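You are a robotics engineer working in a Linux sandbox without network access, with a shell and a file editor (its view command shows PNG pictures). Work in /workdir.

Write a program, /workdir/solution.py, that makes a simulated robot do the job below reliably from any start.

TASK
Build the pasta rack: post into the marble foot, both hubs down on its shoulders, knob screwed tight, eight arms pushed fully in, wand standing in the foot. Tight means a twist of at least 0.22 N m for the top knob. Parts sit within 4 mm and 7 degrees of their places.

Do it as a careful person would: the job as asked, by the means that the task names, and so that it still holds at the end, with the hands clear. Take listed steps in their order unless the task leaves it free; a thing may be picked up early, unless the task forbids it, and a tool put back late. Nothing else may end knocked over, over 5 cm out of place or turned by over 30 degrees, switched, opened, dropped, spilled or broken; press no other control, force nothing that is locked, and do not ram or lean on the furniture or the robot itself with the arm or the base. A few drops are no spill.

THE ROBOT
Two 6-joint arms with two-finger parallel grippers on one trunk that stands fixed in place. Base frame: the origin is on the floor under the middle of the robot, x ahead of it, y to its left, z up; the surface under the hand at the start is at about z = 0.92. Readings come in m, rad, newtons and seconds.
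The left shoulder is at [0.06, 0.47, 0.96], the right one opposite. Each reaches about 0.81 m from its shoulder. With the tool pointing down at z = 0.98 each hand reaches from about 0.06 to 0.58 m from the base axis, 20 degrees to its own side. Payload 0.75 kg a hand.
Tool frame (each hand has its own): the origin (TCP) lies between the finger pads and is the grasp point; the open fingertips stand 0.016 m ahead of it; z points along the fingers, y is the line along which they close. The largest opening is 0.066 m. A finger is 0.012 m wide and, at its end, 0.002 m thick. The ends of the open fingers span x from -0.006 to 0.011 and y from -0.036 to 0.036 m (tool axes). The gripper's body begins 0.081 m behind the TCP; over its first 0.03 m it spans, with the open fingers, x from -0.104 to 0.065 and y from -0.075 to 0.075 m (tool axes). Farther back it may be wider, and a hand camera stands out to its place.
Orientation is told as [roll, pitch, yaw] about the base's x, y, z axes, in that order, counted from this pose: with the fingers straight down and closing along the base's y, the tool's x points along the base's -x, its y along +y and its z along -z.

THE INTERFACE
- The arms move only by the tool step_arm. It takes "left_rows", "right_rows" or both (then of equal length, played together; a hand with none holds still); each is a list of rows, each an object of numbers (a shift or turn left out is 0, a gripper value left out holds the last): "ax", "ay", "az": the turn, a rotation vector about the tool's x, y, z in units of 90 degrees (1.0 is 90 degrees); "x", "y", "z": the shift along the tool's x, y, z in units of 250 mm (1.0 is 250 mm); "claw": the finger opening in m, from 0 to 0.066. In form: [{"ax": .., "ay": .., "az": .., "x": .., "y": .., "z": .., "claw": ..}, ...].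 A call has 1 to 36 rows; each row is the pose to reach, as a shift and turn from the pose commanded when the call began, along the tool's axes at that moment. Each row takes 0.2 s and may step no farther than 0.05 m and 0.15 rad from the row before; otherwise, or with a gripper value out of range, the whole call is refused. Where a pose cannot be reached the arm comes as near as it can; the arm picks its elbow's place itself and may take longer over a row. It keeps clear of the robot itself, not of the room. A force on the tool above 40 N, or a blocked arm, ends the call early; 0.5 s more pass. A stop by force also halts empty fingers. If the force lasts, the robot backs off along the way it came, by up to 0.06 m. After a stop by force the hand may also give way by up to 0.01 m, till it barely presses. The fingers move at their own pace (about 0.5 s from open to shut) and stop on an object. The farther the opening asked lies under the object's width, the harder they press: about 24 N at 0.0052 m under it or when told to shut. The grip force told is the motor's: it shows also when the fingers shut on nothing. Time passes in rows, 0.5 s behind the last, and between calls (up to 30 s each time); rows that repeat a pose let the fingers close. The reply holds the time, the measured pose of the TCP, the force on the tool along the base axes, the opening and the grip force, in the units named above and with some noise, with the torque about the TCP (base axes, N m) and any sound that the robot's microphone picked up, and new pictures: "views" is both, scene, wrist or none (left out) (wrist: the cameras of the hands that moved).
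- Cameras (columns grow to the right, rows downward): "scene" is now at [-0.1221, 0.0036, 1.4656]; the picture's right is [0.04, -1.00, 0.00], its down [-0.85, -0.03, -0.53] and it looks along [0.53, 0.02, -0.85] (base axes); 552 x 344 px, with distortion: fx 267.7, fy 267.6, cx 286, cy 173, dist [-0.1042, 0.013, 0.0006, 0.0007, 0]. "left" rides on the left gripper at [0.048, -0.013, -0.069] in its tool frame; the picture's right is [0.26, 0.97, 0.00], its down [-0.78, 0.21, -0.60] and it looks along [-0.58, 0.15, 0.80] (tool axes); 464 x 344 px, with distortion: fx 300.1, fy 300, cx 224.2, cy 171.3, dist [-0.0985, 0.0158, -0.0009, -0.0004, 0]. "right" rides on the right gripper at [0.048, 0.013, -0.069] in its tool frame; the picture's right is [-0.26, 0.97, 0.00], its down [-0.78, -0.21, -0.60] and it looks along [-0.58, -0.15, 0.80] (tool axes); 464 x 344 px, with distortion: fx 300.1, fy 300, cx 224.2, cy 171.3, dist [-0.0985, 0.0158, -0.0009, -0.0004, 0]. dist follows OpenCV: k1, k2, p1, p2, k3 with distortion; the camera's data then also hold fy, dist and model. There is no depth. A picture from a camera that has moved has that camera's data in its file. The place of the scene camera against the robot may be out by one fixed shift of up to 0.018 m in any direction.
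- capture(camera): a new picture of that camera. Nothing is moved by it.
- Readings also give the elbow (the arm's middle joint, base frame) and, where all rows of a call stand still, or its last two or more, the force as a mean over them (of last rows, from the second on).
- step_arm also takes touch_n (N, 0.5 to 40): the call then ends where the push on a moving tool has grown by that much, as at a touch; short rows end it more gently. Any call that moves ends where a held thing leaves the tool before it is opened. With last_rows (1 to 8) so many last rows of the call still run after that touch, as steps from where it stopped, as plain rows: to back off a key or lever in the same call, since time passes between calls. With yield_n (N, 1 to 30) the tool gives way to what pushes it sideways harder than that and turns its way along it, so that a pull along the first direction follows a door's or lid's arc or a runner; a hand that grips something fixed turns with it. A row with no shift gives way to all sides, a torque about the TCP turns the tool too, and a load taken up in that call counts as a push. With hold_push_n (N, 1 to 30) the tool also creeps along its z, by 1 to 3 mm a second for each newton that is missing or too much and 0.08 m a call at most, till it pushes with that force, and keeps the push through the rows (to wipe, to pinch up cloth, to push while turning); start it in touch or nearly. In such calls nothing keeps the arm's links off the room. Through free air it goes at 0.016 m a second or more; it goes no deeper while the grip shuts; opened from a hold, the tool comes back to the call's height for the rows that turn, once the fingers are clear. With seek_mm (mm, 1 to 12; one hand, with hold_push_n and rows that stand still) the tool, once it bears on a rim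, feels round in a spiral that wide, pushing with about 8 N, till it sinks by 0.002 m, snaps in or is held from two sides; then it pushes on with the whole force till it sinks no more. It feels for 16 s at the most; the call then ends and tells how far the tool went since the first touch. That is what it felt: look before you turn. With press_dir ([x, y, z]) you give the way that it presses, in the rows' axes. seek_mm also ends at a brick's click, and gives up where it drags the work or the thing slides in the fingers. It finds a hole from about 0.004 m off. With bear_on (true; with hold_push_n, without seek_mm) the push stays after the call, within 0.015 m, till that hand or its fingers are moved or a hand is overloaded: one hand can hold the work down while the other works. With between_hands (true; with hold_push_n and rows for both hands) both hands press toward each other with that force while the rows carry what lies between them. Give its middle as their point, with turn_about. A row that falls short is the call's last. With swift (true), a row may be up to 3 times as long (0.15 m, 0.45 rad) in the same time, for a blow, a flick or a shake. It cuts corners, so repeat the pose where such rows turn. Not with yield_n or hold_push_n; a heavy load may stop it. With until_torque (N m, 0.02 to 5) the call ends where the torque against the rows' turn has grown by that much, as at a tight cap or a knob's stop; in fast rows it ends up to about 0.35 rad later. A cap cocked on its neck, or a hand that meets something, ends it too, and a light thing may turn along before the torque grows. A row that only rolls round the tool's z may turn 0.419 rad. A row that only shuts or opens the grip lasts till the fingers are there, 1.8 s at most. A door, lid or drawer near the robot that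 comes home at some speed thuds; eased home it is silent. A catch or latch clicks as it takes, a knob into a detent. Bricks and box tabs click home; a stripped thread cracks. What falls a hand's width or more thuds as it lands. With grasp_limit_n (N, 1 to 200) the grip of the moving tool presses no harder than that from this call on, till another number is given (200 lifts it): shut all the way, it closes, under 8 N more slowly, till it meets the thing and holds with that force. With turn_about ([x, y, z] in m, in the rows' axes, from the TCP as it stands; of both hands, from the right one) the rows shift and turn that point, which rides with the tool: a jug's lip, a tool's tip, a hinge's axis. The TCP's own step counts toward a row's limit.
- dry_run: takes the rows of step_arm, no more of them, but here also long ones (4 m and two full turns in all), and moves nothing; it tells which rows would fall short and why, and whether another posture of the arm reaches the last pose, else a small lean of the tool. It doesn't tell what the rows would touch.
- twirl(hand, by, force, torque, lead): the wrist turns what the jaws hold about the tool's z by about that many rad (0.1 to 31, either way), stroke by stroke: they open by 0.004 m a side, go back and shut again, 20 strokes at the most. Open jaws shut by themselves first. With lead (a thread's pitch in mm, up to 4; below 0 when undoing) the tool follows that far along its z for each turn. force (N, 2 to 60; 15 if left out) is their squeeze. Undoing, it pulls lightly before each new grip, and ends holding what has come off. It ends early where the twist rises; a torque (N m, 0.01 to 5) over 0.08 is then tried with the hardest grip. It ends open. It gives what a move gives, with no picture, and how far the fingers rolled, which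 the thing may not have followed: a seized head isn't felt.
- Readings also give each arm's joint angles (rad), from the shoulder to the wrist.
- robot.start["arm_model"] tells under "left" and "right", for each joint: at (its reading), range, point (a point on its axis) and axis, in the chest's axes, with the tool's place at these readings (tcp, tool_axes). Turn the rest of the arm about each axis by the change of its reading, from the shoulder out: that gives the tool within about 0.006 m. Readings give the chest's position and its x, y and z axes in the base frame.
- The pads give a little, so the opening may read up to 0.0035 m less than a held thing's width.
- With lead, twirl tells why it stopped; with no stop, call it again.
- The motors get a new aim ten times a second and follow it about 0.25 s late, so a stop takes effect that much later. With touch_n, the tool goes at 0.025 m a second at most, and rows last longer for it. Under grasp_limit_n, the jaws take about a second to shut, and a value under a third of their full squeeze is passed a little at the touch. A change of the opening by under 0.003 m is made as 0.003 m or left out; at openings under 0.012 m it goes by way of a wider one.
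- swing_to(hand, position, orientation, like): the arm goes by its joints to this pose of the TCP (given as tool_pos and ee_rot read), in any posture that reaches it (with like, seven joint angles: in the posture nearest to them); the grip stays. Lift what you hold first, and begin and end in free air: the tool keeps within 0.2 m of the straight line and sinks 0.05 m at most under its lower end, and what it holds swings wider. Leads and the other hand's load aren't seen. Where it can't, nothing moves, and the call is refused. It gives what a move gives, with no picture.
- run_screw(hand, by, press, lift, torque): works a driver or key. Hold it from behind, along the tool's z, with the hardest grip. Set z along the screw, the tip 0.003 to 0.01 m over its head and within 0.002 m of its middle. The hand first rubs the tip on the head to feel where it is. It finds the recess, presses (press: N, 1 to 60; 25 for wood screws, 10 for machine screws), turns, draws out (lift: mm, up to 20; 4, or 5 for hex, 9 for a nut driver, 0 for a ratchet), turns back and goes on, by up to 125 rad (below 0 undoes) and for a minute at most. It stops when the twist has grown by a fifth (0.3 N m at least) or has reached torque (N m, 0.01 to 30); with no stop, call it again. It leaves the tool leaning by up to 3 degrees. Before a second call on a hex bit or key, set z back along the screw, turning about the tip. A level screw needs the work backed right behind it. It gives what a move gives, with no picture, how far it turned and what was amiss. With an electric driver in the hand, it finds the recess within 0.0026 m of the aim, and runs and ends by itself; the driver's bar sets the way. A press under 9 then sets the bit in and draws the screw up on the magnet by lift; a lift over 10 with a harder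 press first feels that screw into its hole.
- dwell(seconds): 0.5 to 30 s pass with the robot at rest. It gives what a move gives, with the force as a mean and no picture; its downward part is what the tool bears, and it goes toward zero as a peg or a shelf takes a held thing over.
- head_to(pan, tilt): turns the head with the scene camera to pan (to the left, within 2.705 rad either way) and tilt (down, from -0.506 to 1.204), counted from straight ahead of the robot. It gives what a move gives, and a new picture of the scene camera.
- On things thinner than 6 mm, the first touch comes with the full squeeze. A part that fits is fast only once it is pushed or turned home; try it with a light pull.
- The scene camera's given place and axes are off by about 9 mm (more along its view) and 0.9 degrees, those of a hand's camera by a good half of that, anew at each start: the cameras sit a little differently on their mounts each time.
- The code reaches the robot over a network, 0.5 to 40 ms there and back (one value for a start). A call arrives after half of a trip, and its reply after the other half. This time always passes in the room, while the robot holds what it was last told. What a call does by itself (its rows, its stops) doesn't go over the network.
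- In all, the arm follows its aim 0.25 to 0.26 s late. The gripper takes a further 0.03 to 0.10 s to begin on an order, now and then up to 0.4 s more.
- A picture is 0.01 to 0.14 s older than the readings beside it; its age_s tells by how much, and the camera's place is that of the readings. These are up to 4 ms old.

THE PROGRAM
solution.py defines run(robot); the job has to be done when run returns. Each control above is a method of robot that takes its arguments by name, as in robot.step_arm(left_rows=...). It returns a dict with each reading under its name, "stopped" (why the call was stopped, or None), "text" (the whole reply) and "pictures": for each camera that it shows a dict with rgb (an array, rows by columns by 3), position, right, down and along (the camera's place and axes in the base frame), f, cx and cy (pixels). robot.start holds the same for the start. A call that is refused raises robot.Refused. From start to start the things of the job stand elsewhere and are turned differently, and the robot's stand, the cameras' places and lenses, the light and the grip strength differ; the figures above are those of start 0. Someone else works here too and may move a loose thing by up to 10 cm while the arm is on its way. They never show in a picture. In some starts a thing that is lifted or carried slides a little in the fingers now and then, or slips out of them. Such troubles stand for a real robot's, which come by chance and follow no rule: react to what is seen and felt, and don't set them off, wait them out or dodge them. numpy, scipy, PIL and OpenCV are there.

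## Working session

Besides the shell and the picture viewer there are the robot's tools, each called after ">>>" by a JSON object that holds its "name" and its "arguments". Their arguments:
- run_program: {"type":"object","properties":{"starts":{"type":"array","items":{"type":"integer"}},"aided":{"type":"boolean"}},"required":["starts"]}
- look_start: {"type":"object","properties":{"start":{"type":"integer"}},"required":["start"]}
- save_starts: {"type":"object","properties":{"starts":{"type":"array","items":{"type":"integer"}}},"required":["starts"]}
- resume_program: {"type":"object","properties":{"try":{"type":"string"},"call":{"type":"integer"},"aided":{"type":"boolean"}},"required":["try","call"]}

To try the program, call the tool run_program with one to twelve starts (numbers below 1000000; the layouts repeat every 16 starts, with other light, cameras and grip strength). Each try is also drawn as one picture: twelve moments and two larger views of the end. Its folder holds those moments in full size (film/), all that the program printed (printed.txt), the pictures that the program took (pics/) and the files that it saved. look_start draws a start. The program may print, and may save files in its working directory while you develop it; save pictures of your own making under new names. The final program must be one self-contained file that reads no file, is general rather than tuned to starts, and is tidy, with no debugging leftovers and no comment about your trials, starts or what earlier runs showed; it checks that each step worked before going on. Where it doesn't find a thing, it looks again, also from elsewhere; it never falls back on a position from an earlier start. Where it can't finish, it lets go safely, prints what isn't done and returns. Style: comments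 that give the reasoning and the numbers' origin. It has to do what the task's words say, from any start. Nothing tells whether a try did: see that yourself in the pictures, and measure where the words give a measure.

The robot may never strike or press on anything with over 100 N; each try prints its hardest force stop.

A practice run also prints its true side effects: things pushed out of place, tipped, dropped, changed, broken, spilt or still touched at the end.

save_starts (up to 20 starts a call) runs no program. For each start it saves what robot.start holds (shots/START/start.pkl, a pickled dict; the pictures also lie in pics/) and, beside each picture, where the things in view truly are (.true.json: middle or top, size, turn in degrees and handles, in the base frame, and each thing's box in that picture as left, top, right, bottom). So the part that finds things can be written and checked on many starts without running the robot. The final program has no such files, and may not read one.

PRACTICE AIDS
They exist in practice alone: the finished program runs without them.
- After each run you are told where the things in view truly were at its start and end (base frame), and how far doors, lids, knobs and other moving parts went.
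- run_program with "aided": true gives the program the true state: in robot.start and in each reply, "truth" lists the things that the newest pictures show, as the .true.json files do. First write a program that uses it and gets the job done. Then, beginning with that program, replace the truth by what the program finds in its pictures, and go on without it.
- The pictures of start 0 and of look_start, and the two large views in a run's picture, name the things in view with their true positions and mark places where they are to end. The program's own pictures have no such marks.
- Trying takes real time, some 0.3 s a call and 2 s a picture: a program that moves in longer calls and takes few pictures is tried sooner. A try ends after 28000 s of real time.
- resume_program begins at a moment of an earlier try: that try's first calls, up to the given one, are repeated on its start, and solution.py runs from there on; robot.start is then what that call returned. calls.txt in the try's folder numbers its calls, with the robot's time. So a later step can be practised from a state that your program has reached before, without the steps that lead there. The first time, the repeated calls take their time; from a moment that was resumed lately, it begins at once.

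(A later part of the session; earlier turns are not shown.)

```bash
cd /workdir && cat src/e_motion.py src/f_vision.py
```

```text
# ---------------------------------------------------------------------------------------------
# Moving. A joint stands still while its aim moves within a band of friction, and trails the aim
# by that band's edge. So every aim is set ahead by the edge, and the edges are learnt as it goes.
# ---------------------------------------------------------------------------------------------

class Motion:
    BAND = np.array([0.002, 0.013, 0.007, 0.002, 0.004, 0.002])     # half its width, in rad
    STILL = 0.00015 / SWEEP

    def __init__(self, robot, arms):
        self.robot, self.arms = robot, arms
        self.reply = None
        self.edges = {arm: np.zeros((2, 6)) for arm in arms}        # learnt, going up and down
        self.ways = {arm: np.zeros(6) for arm in arms}
        self.take(robot.start)
        for arm in arms:
            arm.aim = arm.q.copy()

    def take(self, reply):
        self.reply = reply
        for arm in self.arms:
            arm.read(reply)

    def lag(self, arm, q, ways):
        """Reading minus aim for joints that have last moved these ways (1, -1 or 0: not known)."""
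        _, _, fore, rolled, _, tool = links(arm.side, q)
        out = [float(f[:3, 3] @ turn('z', arm.side * q[0])[:3, 0]) for f in (fore, rolled, tool)]
        sag = np.array([0, 0.02 * out[0] + 0.02 * out[1] + 0.012 * out[2], 0.0065, 0, 0, 0])
        up, down = self.edges[arm]
        return sag - ways * self.BAND + (up + down) / 2 + ways * (up - down) / 2

    def told_pose(self, arm, q):
        return arm.shoulder @ links(arm.side, q)[-1]

    def sync(self, arm):
        """Make the aim known again: swing_to is the one call that takes it outright."""
        aim = np.clip(arm.q - self.lag(arm, arm.q, np.zeros(6)), LOWEST, HIGHEST)
        T = self.told_pose(arm, aim)
        angles = Rotation.from_matrix(T[:3, :3] @ FINGERS_DOWN).as_euler('xyz')
        self.take(self.robot.swing_to(hand=arm.name, position=T[:3, 3].tolist(), orientation=angles.tolist(),
                                      like=np.insert(aim, 2, 0.0).tolist()))
        arm.aim, self.ways[arm] = aim, np.zeros(6)

    def play(self, arm, aims, **options):
        """Send joint aims as rows, split to stay under 0.05 m and 0.15 rad a row and 36 a call."""
        rows = [arm.aim]
        for aim in aims:
            step = twist_between(self.told_pose(arm, rows[-1]), self.told_pose(arm, aim))
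            count = int(max(norm(step[:3]) / 0.04, norm(step[3:]) / 0.125, abs(aim - rows[-1]).max() / 0.16)) + 1
            rows += list(np.linspace(rows[-1], aim, count + 1)[1:])
        views = options.pop('views', 'none')
        for first in range(1, len(rows), 36):
            batch = np.array(rows[first:first + 36])
            steps = twist_between(self.told_pose(arm, arm.aim), self.told_pose(arm, batch))
            steps /= [0.25] * 3 + [np.pi / 2] * 3
            sent = [dict(zip(('x', 'y', 'z', 'ax', 'ay', 'az'), step.tolist()), claw=arm.claw) for step in steps]
            self.take(self.robot.step_arm(**{arm.name + '_rows': sent}, **options,
                                          views=views if first + 36 >= len(rows) else 'none'))
            arm.aim = batch[-1]
            short = any(key.startswith(arm.name + ' hand') for key in self.reply)
            if self.reply['stopped'] or short or abs(arm.q - arm.aim).max() > 0.3:
                arm.aim, self.ways[arm] = None, np.zeros(6)
                raise Stuck(f'the {arm.name} arm was stopped: {self.reply["stopped"] or "out of reach"}')

    def follow(self, arm, path, hold=0, learn=0.6, **options):
        """Lead the joints through these readings, one row each, then hold still for some rows."""
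        at, aim, ways, aims = arm.q, arm.aim, self.ways[arm], []
        for q in path:
            moves = abs(q - at) > self.STILL
            ways = np.where(moves, np.sign(q - at), ways)
            aim, at = np.where(moves, q - self.lag(arm, q, ways), aim), np.where(moves, q, at)
            aims.append(aim)
        moved, travel = at != arm.q, norm(at - arm.q)
        self.play(arm, aims + [aim] * hold, **options)
        self.ways[arm] = ways
        surprise = np.where(moved, arm.q - aim - self.lag(arm, arm.q, ways), 0) * learn
        # After a long way the sag has changed, which moves both edges; else only the one in use.
        shared = min(travel / 0.5, 0.7)
        self.edges[arm] += surprise * np.array([np.where(ways > 0, 1, shared), np.where(ways < 0, 1, shared)])
        self.edges[arm] = np.clip(self.edges[arm], -0.025, 0.025)

    def travel(self, arm, way, **options):
        """Go along a planned way, with a halt at each corner so that it isn't cut."""
        path = []
        for a, b in zip(way, way[1:]):
            tools = self.told_pose(arm, np.linspace(a, b, 9))
            steps = twist_between(tools[:-1], tools[1:])
            count = int(8 * max(norm(steps[:, :3]).max() / 0.036, norm(steps[:, 3:]).max() / 0.115)) + 2
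            path += [a + (b - a) * t for t in np.r_[0.3, 1:count, count - 0.3, count, count] / count]
        self.follow(arm, path, **options)

    def line(self, arm, goal, step):
        """Readings along the straight way to a true pose, in steps (m) of at most this length."""
        start = arm.pose()
        whole = twist_between(start, goal)
        count = int(max(norm(whole[:3]), 0.2 * norm(whole[3:])) / step) + 1
        path = [arm.q]
        for T in twisted(start, np.arange(1, count + 1)[:, None] / count * whole):
            path.append(arm.solve_near(T, path[-1]))
        if np.isnan(path).any():
            raise Stuck(f'the {arm.name} arm cannot go straight to its goal')
        return path[1:]

    def glide(self, arm, goal, step=0.012, **options):
        self.follow(arm, self.line(arm, goal, step), **options)

    def miss(self, arm, goal, point=(0, 0, 0)):
        """How far a point that rides with the tool is from its goal; 1 degree counts as 1.5 mm."""
        tool = arm.pose()
        return max(norm(carry(tool, point) - carry(goal, point)), norm(twist_between(tool, goal)[3:]) * 1.5 * MM / DEG)

    def settle(self, arm, goal, within=0.4 * MM, point=(0, 0, 0), tries=5):
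        for _ in range(tries):
            if self.miss(arm, goal, point) < within:
                break
            self.glide(arm, goal, hold=1)

    def fingers(self, arm, width, rows=3, **options):
        arm.claw = float(np.clip(width, 0, WIDE_OPEN))
        self.play(arm, [arm.aim] * rows, **options)
# ---------------------------------------------------------------------------------------------
# Seeing. A part is measured by fitting the edges of its shape to the edges in a picture.
# ---------------------------------------------------------------------------------------------

class Camera:
    """A lens at a pose, with what stands in its view; a View has a picture as well."""

    def __init__(self, picture, T, solids, fingers=()):
        self.focal, self.centre = np.array([picture['f'], picture['fy']]), np.array([picture['cx'], picture['cy']])
        self.dist, self.size = np.array(picture['dist'], float), np.array(picture['rgb'].shape[1::-1])
        self.pose, self.solids = T, solids
        self.free = np.ones(self.size[::-1], np.uint8)
        for hull in fingers:
            X = np.vstack([np.linspace(a, b, 7) for a in hull for b in hull])
            X = X[abs(X[:, :2]).max(1) < 1.5 * X[:, 2]]
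            if len(X):
                cv2.fillConvexPoly(self.free, cv2.convexHull(self.project(X).astype(np.int32)), 0)
        self.free = cv2.erode(self.free, np.ones((5, 5), np.uint8))

    def project(self, X):
        a, b = np.moveaxis(np.clip(X[..., :2] / np.maximum(X[..., 2:], 1e-3), -1.6, 1.6), -1, 0)
        k1, k2, p1, p2 = self.dist[:4]
        r2 = a * a + b * b
        bulge = 1 + k1 * r2 + k2 * r2 * r2
        return self.centre + self.focal * np.stack([a * bulge + 2 * p1 * a * b + p2 * (r2 + 2 * a * a),
                                                    b * bulge + p1 * (r2 + 2 * b * b) + 2 * p2 * a * b], -1)

    def rays(self, uv):
        K = np.array([[self.focal[0], 0, self.centre[0]], [0, self.focal[1], self.centre[1]], [0, 0, 1]])
        flat = cv2.undistortPointsIter(np.array(uv, float).reshape(-1, 1, 2), K, self.dist, None, None, (3, 20, 1e-8))
        return np.c_[flat[:, 0], np.ones(len(flat))]

    def shows(self, uv, masked=True):
        inside = ((uv > 3) & (uv < self.size - 4)).all(-1)
        column, row = np.moveaxis(np.where(inside[..., None], uv + 0.5, 0).astype(int), -1, 0)
        return inside & (self.free[row, column] > 0) if masked else inside

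    @staticmethod
    def hidden(X, boxes, halves, rounds):
        """Whether the sight lines to these points pass through a box or drum (all in camera axes)."""
        back = inverse(boxes)
        eye, line = back[:, None, :3, 3], X @ np.swapaxes(back[:, :3, :3], 1, 2)
        line, halves = np.where(abs(line) < 1e-9, 1e-9, line), halves[:, None] - 0.3 * MM
        enter, leave = (-np.sign(line) * halves - eye) / line, (np.sign(line) * halves - eye) / line
        a, b = (line[..., :2] ** 2).sum(-1), (line[..., :2] * eye[..., :2]).sum(-1)
        root = np.sqrt(np.maximum(b * b - a * ((eye[..., :2] ** 2).sum(-1) - halves[..., 0] ** 2), 0))
        enter = np.maximum(enter.max(-1), np.where(rounds[:, None], (-b - root) / a, -np.inf))
        leave = np.minimum(leave.min(-1), np.where(rounds[:, None], (-b + root) / a, np.inf))
        return ((enter < leave) & (enter < 1) & (enter > 0)).any(0)

    def screens(self, thing):
        """The boxes of everything but this thing, in camera axes."""
        others = [(shape, inverse(self.pose) @ T) for owner, shape, T in self.solids if owner is not thing]
        return (np.concatenate([T @ shape.boxes for shape, T in others]),
                np.concatenate([shape.halves for shape, _ in others]),
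                np.concatenate([shape.rounds for shape, _ in others]))

    def marks(self, shape, T, screens, masked=True):
        """The visible edge points of a shape at T (camera axes): the points, their pixels, their
        normals there and how far (px) a twist of the shape moves them along these."""
        points, tangents = shape.outline(inverse(T)[:3, 3])
        X = carry(T, points)
        uv = self.project(X)
        keep = (X[:, 2] > 0.02) & self.shows(uv, masked)
        if masked:
            keep[keep] = ~self.hidden(X[keep], *screens)
            if shape.profile is None:
                keep[keep] = ~self.hidden(X[keep], T @ shape.boxes, shape.halves, shape.rounds)
        points, tangents, X, uv = points[keep], tangents[keep], X[keep], uv[keep]
        slopes = (self.project(X[:, None] + 1e-5 * T[:3, :3].T) - uv[:, None]) / 1e-5
        run = (tangents[..., None] * slopes).sum(1)
        normals = unit(run[:, ::-1] * [1, -1])
        # Two edges within 3 px of each other blur into one, and one seen end-on has no direction.
        step = uv - uv[:, None]
        off, along = abs((step * normals[:, None]).sum(2)), abs((step * unit(run)[:, None]).sum(2))
        crowded = (off > 0.5 + 0.3 * along) & (off < 3) & (along < 6) & (abs(normals @ normals.T) > 0.97)
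        keep = ~crowded.any(1) & (norm(run) * X[:, 2] > 0.3 * self.focal[0])
        push = (slopes * normals[:, None]).sum(2)
        return points[keep], uv[keep], normals[keep], np.c_[push, np.cross(points, push)][keep]

    def jitter(self, shape, T):
        """What one picture can't tell of a pose, as blur and bevels shift all edges by some 0.25 px."""
        middle = shape.points.mean(0)
        X = carry(T, middle)
        sight, pixel = unit(X) @ T[:3, :3], 0.25 * norm(X) / self.focal[0]
        cov = np.diag([(0.1 * MM) ** 2 + (0.5 * pixel) ** 2] * 3 + [(0.1 * DEG) ** 2] * 3)
        cov[:3, :3] += np.outer(sight, sight) * (pixel * norm(X) / shape.girth) ** 2
        return adjoint(pose(middle)) @ cov @ adjoint(pose(middle)).T


class View(Camera):
    EDGE = 0.4          # px by which a single edge point may be off
    MARGIN = 120        # px round the edge maps, so that a search may run over the picture's rim

    def __init__(self, picture, T, solids, fingers=()):
        super().__init__(picture, T, solids, fingers)
        self.raw = picture['rgb']
        self.image = cv2.GaussianBlur(self.raw.astype(np.float32), (0, 0), 0.6)
        self.maps = None

    def edges(self, uv, normals, reach):
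        """The offset (px) along each normal to the likeliest edge, and that edge's strength."""
        offsets = np.arange(-reach - 1, reach + 1.01, 0.5)
        grid = uv[:, None] + offsets[:, None] * normals[:, None]
        colours = sum(cv2.remap(self.image, (grid + k * (normals[:, ::-1] * [1, -1])[:, None]).astype(np.float32), None,
                                cv2.INTER_CUBIC, borderMode=cv2.BORDER_REPLICATE) for k in (-1, 0, 1)) / 3
        steep, offsets = norm(colours[:, 2:] - colours[:, :-2]), offsets[2:-2]
        before, at, after = steep[:, :-2], steep[:, 1:-1], steep[:, 2:]
        merit = ((at >= before) & (at > after)) * np.sqrt(at) * np.exp(-0.5 * (offsets / (0.8 * reach)) ** 2)
        best = np.arange(len(uv)), merit.argmax(1)
        bend = np.minimum(before[best] - 2 * at[best] + after[best], -1e-9)
        return (offsets[best[1]] + 0.5 * np.clip(0.5 * (before[best] - after[best]) / bend, -1, 1),
                at[best] * (merit[best] > 0))

    def edge_maps(self):
        """How clear an edge of each of 8 directions is at each pixel, above its surroundings."""
        if self.maps is None:
            smooth = cv2.GaussianBlur(self.image, (0, 0), 1.1)
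            right, down = cv2.Sobel(smooth, -1, 1, 0) / 8, cv2.Sobel(smooth, -1, 0, 1) / 8
            maps = []
            for a in np.arange(8) * np.pi / 8:
                c, s = np.float32(np.cos(a)), np.float32(np.sin(a))
                steep = np.maximum(norm(right * c + down * s) - norm(down * c - right * s), 0)
                steep /= steep + 4
                maps.append(np.pad((steep - cv2.blur(steep, (15, 15))) * self.free, self.MARGIN))
            self.maps = np.array(maps)
        return self.maps

    def best_shift(self, maps, layers, uv, reach):
        """The shift, within reach px, at which these pixels score highest in their layers."""
        corner = np.clip(np.round(uv).astype(int) + self.MARGIN - reach, 0, self.size + 2 * (self.MARGIN - reach) - 1)
        windows = np.lib.stride_tricks.sliding_window_view(maps, (2 * reach + 1,) * 2, (1, 2))
        scores = windows[layers, corner[:, 1], corner[:, 0]].sum(0)
        row, column = np.unravel_index(scores.argmax(), scores.shape)
        return scores[row, column], np.array([column, row]) - reach

    def search(self, shape, T, cov, marks, random):
        """Twists of T, drawn from its doubt, at which the shape's edges fall on the picture's."""
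        points, uv, normals, moves = (m[::len(m) // 130 + 1] for m in marks)
        doubt = np.sqrt(((moves @ cov) * moves).sum(1)).max()
        if doubt < 1.2:
            return [np.zeros(6)]
        slopes = (self.project(np.array([carry(twisted(T, 1e-4 * e), points) for e in np.eye(6)])) - uv) / 1e-4
        drift = slopes.mean(1).T
        gain = cov @ drift.T @ np.linalg.inv(drift @ cov @ drift.T + 0.25 * np.eye(2))
        layers = np.round(heading(normals) / (np.pi / 8)).astype(int) % 8
        # Round by round, ever more closely about the best few of the round before.
        best, share = np.zeros((1, 6)), 1.0
        while share * doubt > 1.2 and share > 0.03:
            draws = random.multivariate_normal(np.zeros(6), cov * share ** 2, int(np.clip(25 * doubt * share, 40, 400)), method='eigh')
            draws[:len(best)] = 0
            twists, found = best[np.arange(len(draws)) % len(best)] + draws, []
            for twist, placed in zip(twists, twisted(T, twists)):
                score, shift = self.best_shift(self.edge_maps(), layers, self.project(carry(placed, points)),
                                               int(min(2 * doubt * share ** 1.5 + 1, 20)))
                twist = twist + gain @ shift
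                found.append((score - 0.1 * twist @ np.linalg.solve(cov, twist), twist))
            best = []
            for _, twist in sorted(found, key=lambda f: -f[0])[:60]:
                if len(best) < 12 and all(abs(moves @ (twist - other)).max() > 2.5 for other in best):
                    best.append(twist)
            best, share = np.array(best), share * 0.35
        return [np.zeros(6), *best[:6]]

    def refine(self, shape, T, cov, twist, screens, masked, reaches):
        """Fit by Gauss-Newton, from a twist of T whose doubt is cov."""
        prior = np.linalg.inv(cov)
        for reach in reaches:
            _, uv, normals, moves = self.marks(shape, twisted(T, twist), screens, masked)
            if len(uv) < 8:
                return None
            offsets, strength = self.edges(uv, normals, reach)
            for _ in range(3):
                weights = (np.maximum(1 - (offsets / (0.9 * reach)) ** 2, 0) ** 2 / (1 + (offsets / (0.25 * reach)) ** 2)
                           * strength / (strength + 8) / (self.EDGE * reach / 2) ** 2)
                information = moves.T @ (weights[:, None] * moves)
                step = np.linalg.solve(information + prior, moves.T @ (weights * offsets) - prior @ twist)
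                twist, offsets = twist + step, offsets - moves @ step
        met = np.exp(-(offsets / 0.8) ** 2) * strength ** 2 / (strength ** 2 + 4 ** 2)
        surprise = twist @ prior @ twist
        return Fit(twist, information, met.mean(), len(met), surprise, (met - 0.4).sum() - 0.25 * surprise)

    def fit(self, shape, T, cov, screens, random, masked=True):
        marks = self.marks(shape, T, screens, masked)
        if len(marks[0]) < 10:
            return None
        starts = self.search(shape, T, cov, marks, random)
        reaches = (5, 4, 3, 2, 2) if len(starts) > 1 else (3, 2, 2)
        fits = [self.refine(shape, T, cov, twist, screens, masked, reaches) for twist in starts]
        return max(filter(None, fits), key=lambda fit: fit.merit, default=None)


Fit = namedtuple('Fit', 'twist information quality count surprise merit')


class Eyes:
    GOOD = 0.55         # the share of a shape's edges that must be met; clutter alone meets about 0.35

    def __init__(self, robot, belief, arms, things, random):
        self.robot, self.belief, self.arms, self.things, self.random = robot, belief, arms, things, random
        self.head = Thing(belief, 'scene', None)
        self.lenses = dict(robot.start['pictures'])

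    def place_head(self, picture):
        u, _, v = np.linalg.svd(np.transpose([picture['right'], picture['down'], picture['along']]))
        self.head.put(None, pose(picture['position'], u @ v), spread(12, 0.7))

    def solids(self, eye):
        solids = [(thing, thing.shape, thing.pose()) for thing in self.things if thing.known]
        for arm in self.arms:
            if arm is not eye:
                frames = arm.frames(arm.q)
                solids += [(None, UPPER_ARM, frames[1]), (None, FOREARM, frames[2]), (None, GRIPPER, frames[-1]),
                           (None, arm.fingers.shape, frames[-1])]
        return solids

    def camera(self, eye, picture=None, masked=True):
        """The view of an arm's camera or the head's; without a picture, only its geometry."""
        kind, picture = (View, picture) if picture else (Camera, self.lenses[eye.name])
        hulls = [carry(inverse(eye.lens()), hull) for hull in eye.fingers.shape.hulls] if masked and eye is not self.head else []
        camera = kind(picture, self.viewpoint(eye)[0], self.solids(eye), hulls)
        camera.eye = eye
        return camera

    def viewpoint(self, eye, q=None):
        """The pose of a camera, and how that follows the belief."""
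        if eye is self.head:
            return eye.pose(), eye.jacobian()
        T, J = eye.pose(q) @ eye.lens(), eye.jacobian(q)
        J[:, eye.mount] = adjoint(T)
        return T, J

    def relation(self, eye, thing, share=1.0):
        """A thing's pose in a camera's axes, and how that follows the belief, in the thing's axes."""
        camera, J = self.viewpoint(eye)
        T = thing.pose()
        return inverse(camera) @ T, adjoint(inverse(T)) @ (thing.jacobian() - share * J)

    def match(self, view, thing, knocks=0, guessed=None):
        """Fit a thing that may have had some knocks. Gives the fit (or None), the pose in the
        camera's axes that it started from, and that pose's doubt. Guessed: a thing whose place was
        read off this same picture. That shares most of the camera's error, and proves nothing."""
        view.pose, view.solids = self.viewpoint(view.eye)[0], self.solids(view.eye)
        T, J = self.relation(view.eye, thing, 0.25 if guessed else 1)
        cov = J @ self.belief.cov @ J.T + view.jitter(thing.shape, T) + knocks ** 2 * thing.play
        own = thing is getattr(view.eye, 'fingers', None)
        return view.fit(thing.shape, T, cov, view.screens(thing), self.random, masked=not own), T, cov

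    def measure(self, view, thing, knocks=0, guessed=None):
        """Learn from a thing's fit if that is good. Gives whether it is; None if it is out of sight."""
        belief, eye = self.belief, view.eye
        fit, T, cov = self.match(view, thing, knocks, guessed)
        if fit is None:
            return None
        # The black fingers have few edges, but clear ones.
        if fit.quality < (0.8 if thing.name == 'fingers' else self.GOOD + 2 / fit.count) or fit.surprise > 25:
            return False
        jitter = view.jitter(thing.shape, T)
        thing.loosen(knocks)
        if guessed:
            guessed.loosen(60)
        # Take the prior out of the fit again, and go over it anew as long as the belief moves far.
        seen, pull, before = twisted(T, fit.twist), np.linalg.solve(cov, fit.twist), belief.mean.copy()
        for _ in range(1 if norm(fit.twist[3:]) < 0.5 * DEG else 3):
            T, J = self.relation(eye, thing)
            cov = J @ belief.cov @ J.T + jitter
            gain = belief.cov @ J.T @ np.linalg.inv(np.eye(6) + fit.information @ cov)
            belief.mean = before + gain @ (pull + fit.information @ (twist_between(T, seen) + J @ (belief.mean - before)))
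        belief.cov -= gain @ fit.information @ J @ belief.cov
        belief.cov = (belief.cov + belief.cov.T) / 2
        view.pose = self.viewpoint(eye)[0]
        return True

    def look(self, eye, wanted=(), knocks=(0, 3)):
        """Take a picture and measure all that it shows. Gives those of the wanted things that were
        seen; these alone are searched for farther off as well."""
        picture = self.robot.capture(camera=eye.name)['pictures'][eye.name]
        if eye is not self.head:
            self.measure(self.camera(eye, picture, masked=False), eye.fingers)
        view = self.camera(eye, picture)
        seen = [thing for thing in wanted if any(self.measure(view, thing, k) for k in knocks)]
        for thing in self.things:
            if thing.known and thing not in wanted and len(thing.shape.points) and self.worth_it(eye, thing):
                self.measure(view, thing)
        self.view = view
        return seen

    def worth_it(self, eye, thing):
        """Far things are too small to learn from, and are better not mistaken for their neighbours."""
        return norm(self.relation(eye, thing)[0][:3, 3]) < (0.25 + 4 * thing.shape.girth)

    def doubt_between(self, thing, other, point):
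        """The rows that give, from the belief, the error of a thing against another at a point."""
        J = adjoint(pose(-point)) @ (thing.jacobian() - other.jacobian())
        return np.vstack([J[:3], 0.03 * J[3:]])

    def doubt_after(self, camera, eye, q, things, rows):
        """The doubt in those rows that would be left after a picture from this posture."""
        camera.pose, own = self.viewpoint(eye, q)
        J, information, jitter = [], [], []
        for thing in things:
            T = inverse(camera.pose) @ thing.pose()
            moves = camera.marks(thing.shape, T, camera.screens(thing))[3]
            J.append(adjoint(inverse(thing.pose())) @ (thing.jacobian() - own))
            information.append(moves.T @ moves * (len(moves) >= 14) * 0.5 / View.EDGE ** 2)
            jitter.append(camera.jitter(thing.shape, T))
        J, information, cov = np.vstack(J), block_diag(*information), self.belief.cov.copy()
        cov[eye.slop, eye.slop] += np.diag(eye.SLOP ** 2)
        link, spread_ = rows @ cov @ J.T, J @ cov @ J.T + block_diag(*jitter)
        learnt = link @ np.linalg.solve(np.eye(len(J)) + information @ spread_, information @ link.T)
        return np.sqrt(np.trace(rows @ cov @ rows.T - learnt))
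```

```bash
cd /workdir && cat src/g_finding.py src/h_parts.py
```

```text
# ---------------------------------------------------------------------------------------------
# Finding. Colour proposes places on the table; the fit of the edges decides between them.
# ---------------------------------------------------------------------------------------------

def ramp(value, low, high):
    return np.clip((value - low) / (high - low), 0, 1)


class Plan:
    """A picture as a map of the table, in cells of 3 mm, as far as the arms reach."""
    CELL = 3 * MM
    GRID = np.stack(np.meshgrid(np.arange(0.2, 0.71, CELL), np.arange(-0.72, 0.72, CELL), indexing='ij'), -1)

    def __init__(self, view):
        self.view = view
        uv, shown = self.pixels(TABLE)
        logs = np.log(view.image + 8)
        near = shown & (self.GRID[..., 0] > 0.26) & (self.GRID[..., 0] < 0.55) & (abs(self.GRID[..., 1]) < 0.55)
        table = cv2.remap(logs, uv, None, cv2.INTER_LINEAR)[near if near.any() else shown]
        # Told as ratios to the orange table's, colours hardly change with exposure and colour cast.
        red, green, blue = np.moveaxis(logs - np.median(table, 0), -1, 0)
        self.stuffs = {'marble': ramp(blue - red, 0.35, 0.6) * ramp(green, 0.0, 0.3),
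                       'pale': ramp(1.2 * green - red, 0.07, 0.2) * ramp(green, -0.1, 0.2),
                       'dark': (ramp(red + 0.45 * blue - 1.6 * green, 0.06, 0.17)
                                * ramp(blue - red, 0.55, 0.35) * ramp(red - green, 0.55, 0.4)),
                       'red': ramp(red - green, 0.25, 0.45)}

    def pixels(self, height):
        X = carry(inverse(self.view.pose), np.dstack([self.GRID, np.full(self.GRID.shape[:2], height)]))
        uv = self.view.project(X)
        return uv.astype(np.float32), (X[..., 2] > 0.02) & (abs(X[..., :2]).max(-1) < 1.5 * X[..., 2]) & self.view.shows(uv)

    def outline(self, solids):
        """The pixels that these (shape, pose) cover."""
        mask = np.zeros(self.view.free.shape, np.uint8)
        for shape, T in solids:
            for corners in shape.corners(inverse(self.view.pose) @ T):
                if (corners[:, 2] > 0.02).all():
                    cv2.fillConvexPoly(mask, cv2.convexHull(np.round(self.view.project(corners) * 8).astype(np.int32)), 1, shift=3)
        return mask

    def unexplained(self, stuff, members):
        others = [(shape, T) for owner, shape, T in self.view.solids if owner not in members and getattr(owner, 'stuff', 1)]
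        return self.stuffs[stuff] * (1 - cv2.dilate(self.outline(others), np.ones((3, 3))))

    def spots(self, members, count):
        """The likeliest shifts and turns on the table for these things together: {thing: its
        pose about the origin}. Each is scored by its colour within its outline, less that round it."""
        corners = {thing: thing.shape.corners(T) for thing, T in members.items()}
        points = np.vstack([c.reshape(-1, 3) for c in corners.values()])
        low, high, radius = points[:, 2].min(), points[:, 2].max(), norm(points[:, :2]).max()
        uv, shown = self.pixels((low + high) / 2)
        maps = {stuff: cv2.remap(self.unexplained(stuff, members).astype(np.float32), uv, None, cv2.INTER_LINEAR) * shown
                for stuff in {thing.stuff for thing in members}}
        gap = int(0.4 * (high - low) / self.CELL)       # seen at a slant, its sides stand out by about this
        half = int(radius / self.CELL) + gap + 4
        best, yaws = np.full(shown.shape, -1.0), np.zeros(shown.shape)
        for yaw in np.arange(0, 2 * np.pi, 6 * MM / radius):
            score = 0
            for stuff, map_ in maps.items():
                inside = np.zeros((2 * half + 1,) * 2, np.uint8)
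                for box in (box for thing in members if thing.stuff == stuff for box in corners[thing]):
                    cells = carry(turn('z', yaw), box)[:, 1::-1] / self.CELL + half
                    cv2.fillConvexPoly(inside, cv2.convexHull(np.round(cells * 8).astype(np.int32)), 1, shift=3)
                near, far = (cv2.dilate(inside, np.ones((3, 3)), iterations=n).astype(np.float32) for n in (gap, gap + 3))
                kernel = inside / inside.sum() - (far - near) / (far - near).sum()
                score = score + cv2.filter2D(map_, -1, kernel.astype(np.float32), borderType=cv2.BORDER_REPLICATE) / len(maps)
            yaws[score > best], best = yaw, np.maximum(best, score)
        found = []
        best[(self.GRID[..., 0] < 0.23) | (self.GRID[..., 0] > 0.68)] = -1
        while len(found) < count and best.max() > 0.12:
            cell = np.unravel_index(best.argmax(), best.shape)
            found.append((best[cell], pose(np.r_[self.GRID[cell], 0]) @ turn('z', yaws[cell])))
            best[norm(self.GRID - self.GRID[cell]) < 0.025] = -1
        return found

    def contrast(self, thing, T):
        """The same score in the picture itself, for a pose that has been fitted."""
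        inside = self.outline([(thing.shape, T)])
        around = cv2.dilate(inside, np.ones((9, 9))) - cv2.dilate(inside, np.ones((3, 3)))
        stuff = self.unexplained(thing.stuff, [thing])
        return np.sum(stuff * inside) / max(inside.sum(), 1) - np.sum(stuff * around) / max(around.sum(), 1)

    def darkness(self, point):
        """How dark a spot is against the 9 mm round it, from 0 to 1."""
        ring = point + 0.011 * spins(8)[:, :3, 0]
        uv = self.view.project(carry(inverse(self.view.pose), np.vstack([point + 0.002 * spins(8)[:, :3, 0], ring])))
        grey = cv2.remap(self.view.image, uv[None].astype(np.float32), None, cv2.INTER_LINEAR)[0].sum(1)
        return 1 - grey[:8].mean() / np.median(grey[8:]) if self.view.shows(uv).all() else 0.0


def find(eyes, view, part, askew=0):
    """Search the table for a part, with what it carries. If it isn't there it is left unknown."""
    view.pose, view.solids = eyes.viewpoint(view.eye)[0], eyes.solids(view.eye)
    plan, found = Plan(view), []
    load = [other for other in eyes.things if other.parent is part]
    for resting in part.restings[:None if askew else 1]:
        members = {part: resting} if part.stuff else {other: resting @ other.local() for other in load}
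        for score, spot in plan.spots(members, 5):
            if not part.stuff:
                found.append((score + 0.7, spot @ resting))
                continue
            for T in spot @ spins(2) @ resting:
                part.lay(T, 6, askew)
                fit = eyes.match(view, part, guessed=part)[0]
                if fit and fit.quality > eyes.GOOD:
                    contrast = plan.contrast(part, twisted(T, fit.twist))
                    found.append((fit.quality - 2 / fit.count + 0.5 * contrast - 0.004 * fit.surprise, T))
                    if DEBUG: DEBUG.append((part.name, score, fit.quality, fit.count, contrast, fit.surprise, T))
    for score, T in sorted(found, key=lambda f: -f[0]):
        part.lay(T, 6 if part.stuff else 3, askew)
        if score > 0.8 and any(eyes.measure(view, member, guessed=part) for member in members):
            return True
    part.anchor = None
    return False
# ---------------------------------------------------------------------------------------------
# The parts: how each lies, how it can be gripped, which of its poses look alike, where it belongs.
# ---------------------------------------------------------------------------------------------

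# Tool poses in the part's frame, what each costs, the part's width there and the opening to come with.
Grips = namedtuple('Grips', 'poses costs width opening')
# A part goes in along its seat's -z, its mouth first. Gates: how far above the seat it meets a hole.
Seat = namedtuple('Seat', 'parent local gates mouth')
FLIP = turn('x', np.pi)


def grips(width, opening, choices):
    """Choices: (a point between the pads in mm, how far that is ahead of the TCP, the fingers'
    direction, the line of closing, the cost). Each is taken with the hand either way round."""
    poses = [pose(np.array(point) * MM - ahead * MM * unit(along), axes_along(along, way * np.cross(closing, along)))
             for point, ahead, along, closing, _ in choices for way in (1, -1)]
    return Grips(np.array(poses), np.repeat([choice[-1] for choice in choices], 2), width * MM, opening * MM)


def slanted(degrees):
    """A direction in the x-z plane that is this far from straight down."""
    return np.array([np.sin(degrees * DEG), 0, -np.cos(degrees * DEG)])


class Part(Thing):
    def __init__(self, belief, name, shape, stuff, tilts, alike=spins(1), grips_=(), middle=0):
        """Tilts: the angles (degrees) from upright at which it can lie, the usual one first."""
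        super().__init__(belief, name, shape)
        self.stuff, self.alike, self.grips, self.middle = stuff, alike, grips_, middle * MM * UP
        lying = [turn('y', tilt * DEG) @ pose(-self.middle) for tilt in tilts]
        self.restings = [shifted(T, (TABLE - shape.corners(T)[..., 2].min()) * UP) for T in lying]
        self.seat = None

    def centre(self):
        return carry(self.pose(), self.middle)

    def lay(self, T, knocks, askew=0):
        """Note that it lies at T, where it can only shift and turn level. Askew: by how many mm it
        may be propped up on something."""
        level, size = pose(self.middle, T[:3, :3].T), max(self.shape.halves.max(), 0.02)
        play = spread((1, 1, 0.002), (0.002, 0.002, 0.06 / size))
        propped = spread((0, 0, askew), (0.04 * askew / size, 0.04 * askew / size, 0))
        self.put(None, T, norm(np.c_[play * knocks, propped, spread(0.15, 0.1)]), play, level)
        self.seat = None


def make_post(belief):
    # It balances 140 mm above the tenon's end.
    choices = [((-2, 0, z), 4, slanted(a), (0, 1, 0), abs(z - 130) / 150) for z in (105, 130, 155) for a in range(45, 136, 15)]
    return Part(belief, 'post', post_shape(), 'pale', [90], spins(4), [grips(26, 44, choices)], 164)


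def make_hub(belief, stuff, hole, keep_off):
    """Off the table it can only be taken across its sides. But the post's top is too far away for
    fingers that point down, so it goes on held by its rim, keep_off mm clear of its middle."""
    sides = [((x, 0, 4), 3, slanted(a), (0, 1, 0), 0) for x in (-14, 0) for a in (0, 15, 30, 45)]
    rims = [(-(keep_off + more) * turn('z', a * DEG)[:3, 0], 16, turn('z', a * DEG)[:3, 0], UP, abs(a) / 300)
            for a, more in ((0, 0), (20, 3), (-20, 3), (45, 6))]
    return Part(belief, stuff + ' hub', hub_shape(hole), stuff, [0, 90], np.concatenate([spins(4), spins(4) @ FLIP]),
                [grips(HUB, 66, sides), grips(HUB_TOP, 42, rims)])


def make_knob(belief):
    choices = [((0, 0, 27), 4, slanted(a), (0, 1, 0), 0) for a in range(0, 91, 15)]
    return Part(belief, 'knob', knob_shape(), 'dark', [0, 85, 180], spins(24), [grips(32, 50, choices)], 19)


def make_rod(belief, name):
    choices = [((0, 0, z), 5, slanted(a), (0, 1, 0), 0) for z in (-52, -18, 0, 18, 52) for a in (30, 45, 60, 75, 90)]
    return Part(belief, name, rod_shape(), 'pale', [90], np.concatenate([spins(16), spins(16) @ FLIP]), [grips(10, 22, choices)])


def make_wand(belief):
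    choices = [((0, 0, z), 5, slanted(a), (0, 1, 0), 0) for z in (-10, 8, 26) for a in range(45, 136, 15)]
    return Part(belief, 'wand', wand_shape(), 'red', [90], spins(16), [grips(10, 22, choices)])


class Kit:
    """All the parts. The task's "arms" are called rods here, to tell them from the robot's."""

    def __init__(self, belief):
        self.foot = Part(belief, 'foot', foot_shape(), 'marble', [0])
        self.rest = Part(belief, 'rest', rest_shape(), None, [0])
        self.post, self.knob, self.wand = make_post(belief), make_knob(belief), make_wand(belief)
        self.pale, self.dark = make_hub(belief, 'pale', 21, 17), make_hub(belief, 'dark', 14.2, 14)
        self.rods = [make_rod(belief, f'rod {k + 1}') for k in range(8)]
        self.parts = [self.foot, self.post, self.rest, self.wand, *self.rods, self.pale, self.dark, self.knob]
        # Nine notches, 33 mm apart; the wand lies in the last, by its shaft.
        for k, part in enumerate(self.rods + [self.wand]):
            notch = pose(np.array([-8 * (k == 8), 33 * (4 - k), 20.7]) * MM) @ turn('y', np.pi / 2)
            part.put(self.rest, notch, spread((0.3, 0.4, 1.5), 0.3), spread((0.2, 0.3, 1), 0.2))

        def at(x, y, z):
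            return pose(np.array([x, y, z]) * MM)
        under_hub, sunk = -HUB_TOP / 2 * MM * UP, 25
        self.seats = {
            self.post: Seat(self.foot, at(0, 0, FOOT_TOP - TENON), [TENON * MM], np.zeros(3)),
            self.pale: Seat(self.post, at(0, 0, SHOULDERS[0] + HUB_TOP / 2),
                            [(z - SHOULDERS[0]) * MM for z in (STUD_TIP, POST_TOP, SHOULDERS[1])], under_hub),
            self.dark: Seat(self.post, at(0, 0, SHOULDERS[1] + HUB_TOP / 2) @ turn('z', 45 * DEG),
                            [(z - SHOULDERS[1]) * MM for z in (STUD_TIP, POST_TOP)], under_hub),
            self.knob: Seat(self.post, at(0, 0, SHOULDERS[1] + HUB_TOP), [13 * MM], np.zeros(3)),
            self.wand: Seat(self.foot, at(*WAND_HOLE, FOOT_TOP - sunk + WAND / 2), [sunk * MM], -WAND / 2 * MM * UP)}
        self.holes = [Seat(hub, T @ at((HUB + ROD) / 2 - 19.3, 0, 0) @ turn('y', np.pi / 2), [19.3 * MM], -ROD / 2 * MM * UP)
                      for hub in (self.pale, self.dark) for T in spins(4)]
```

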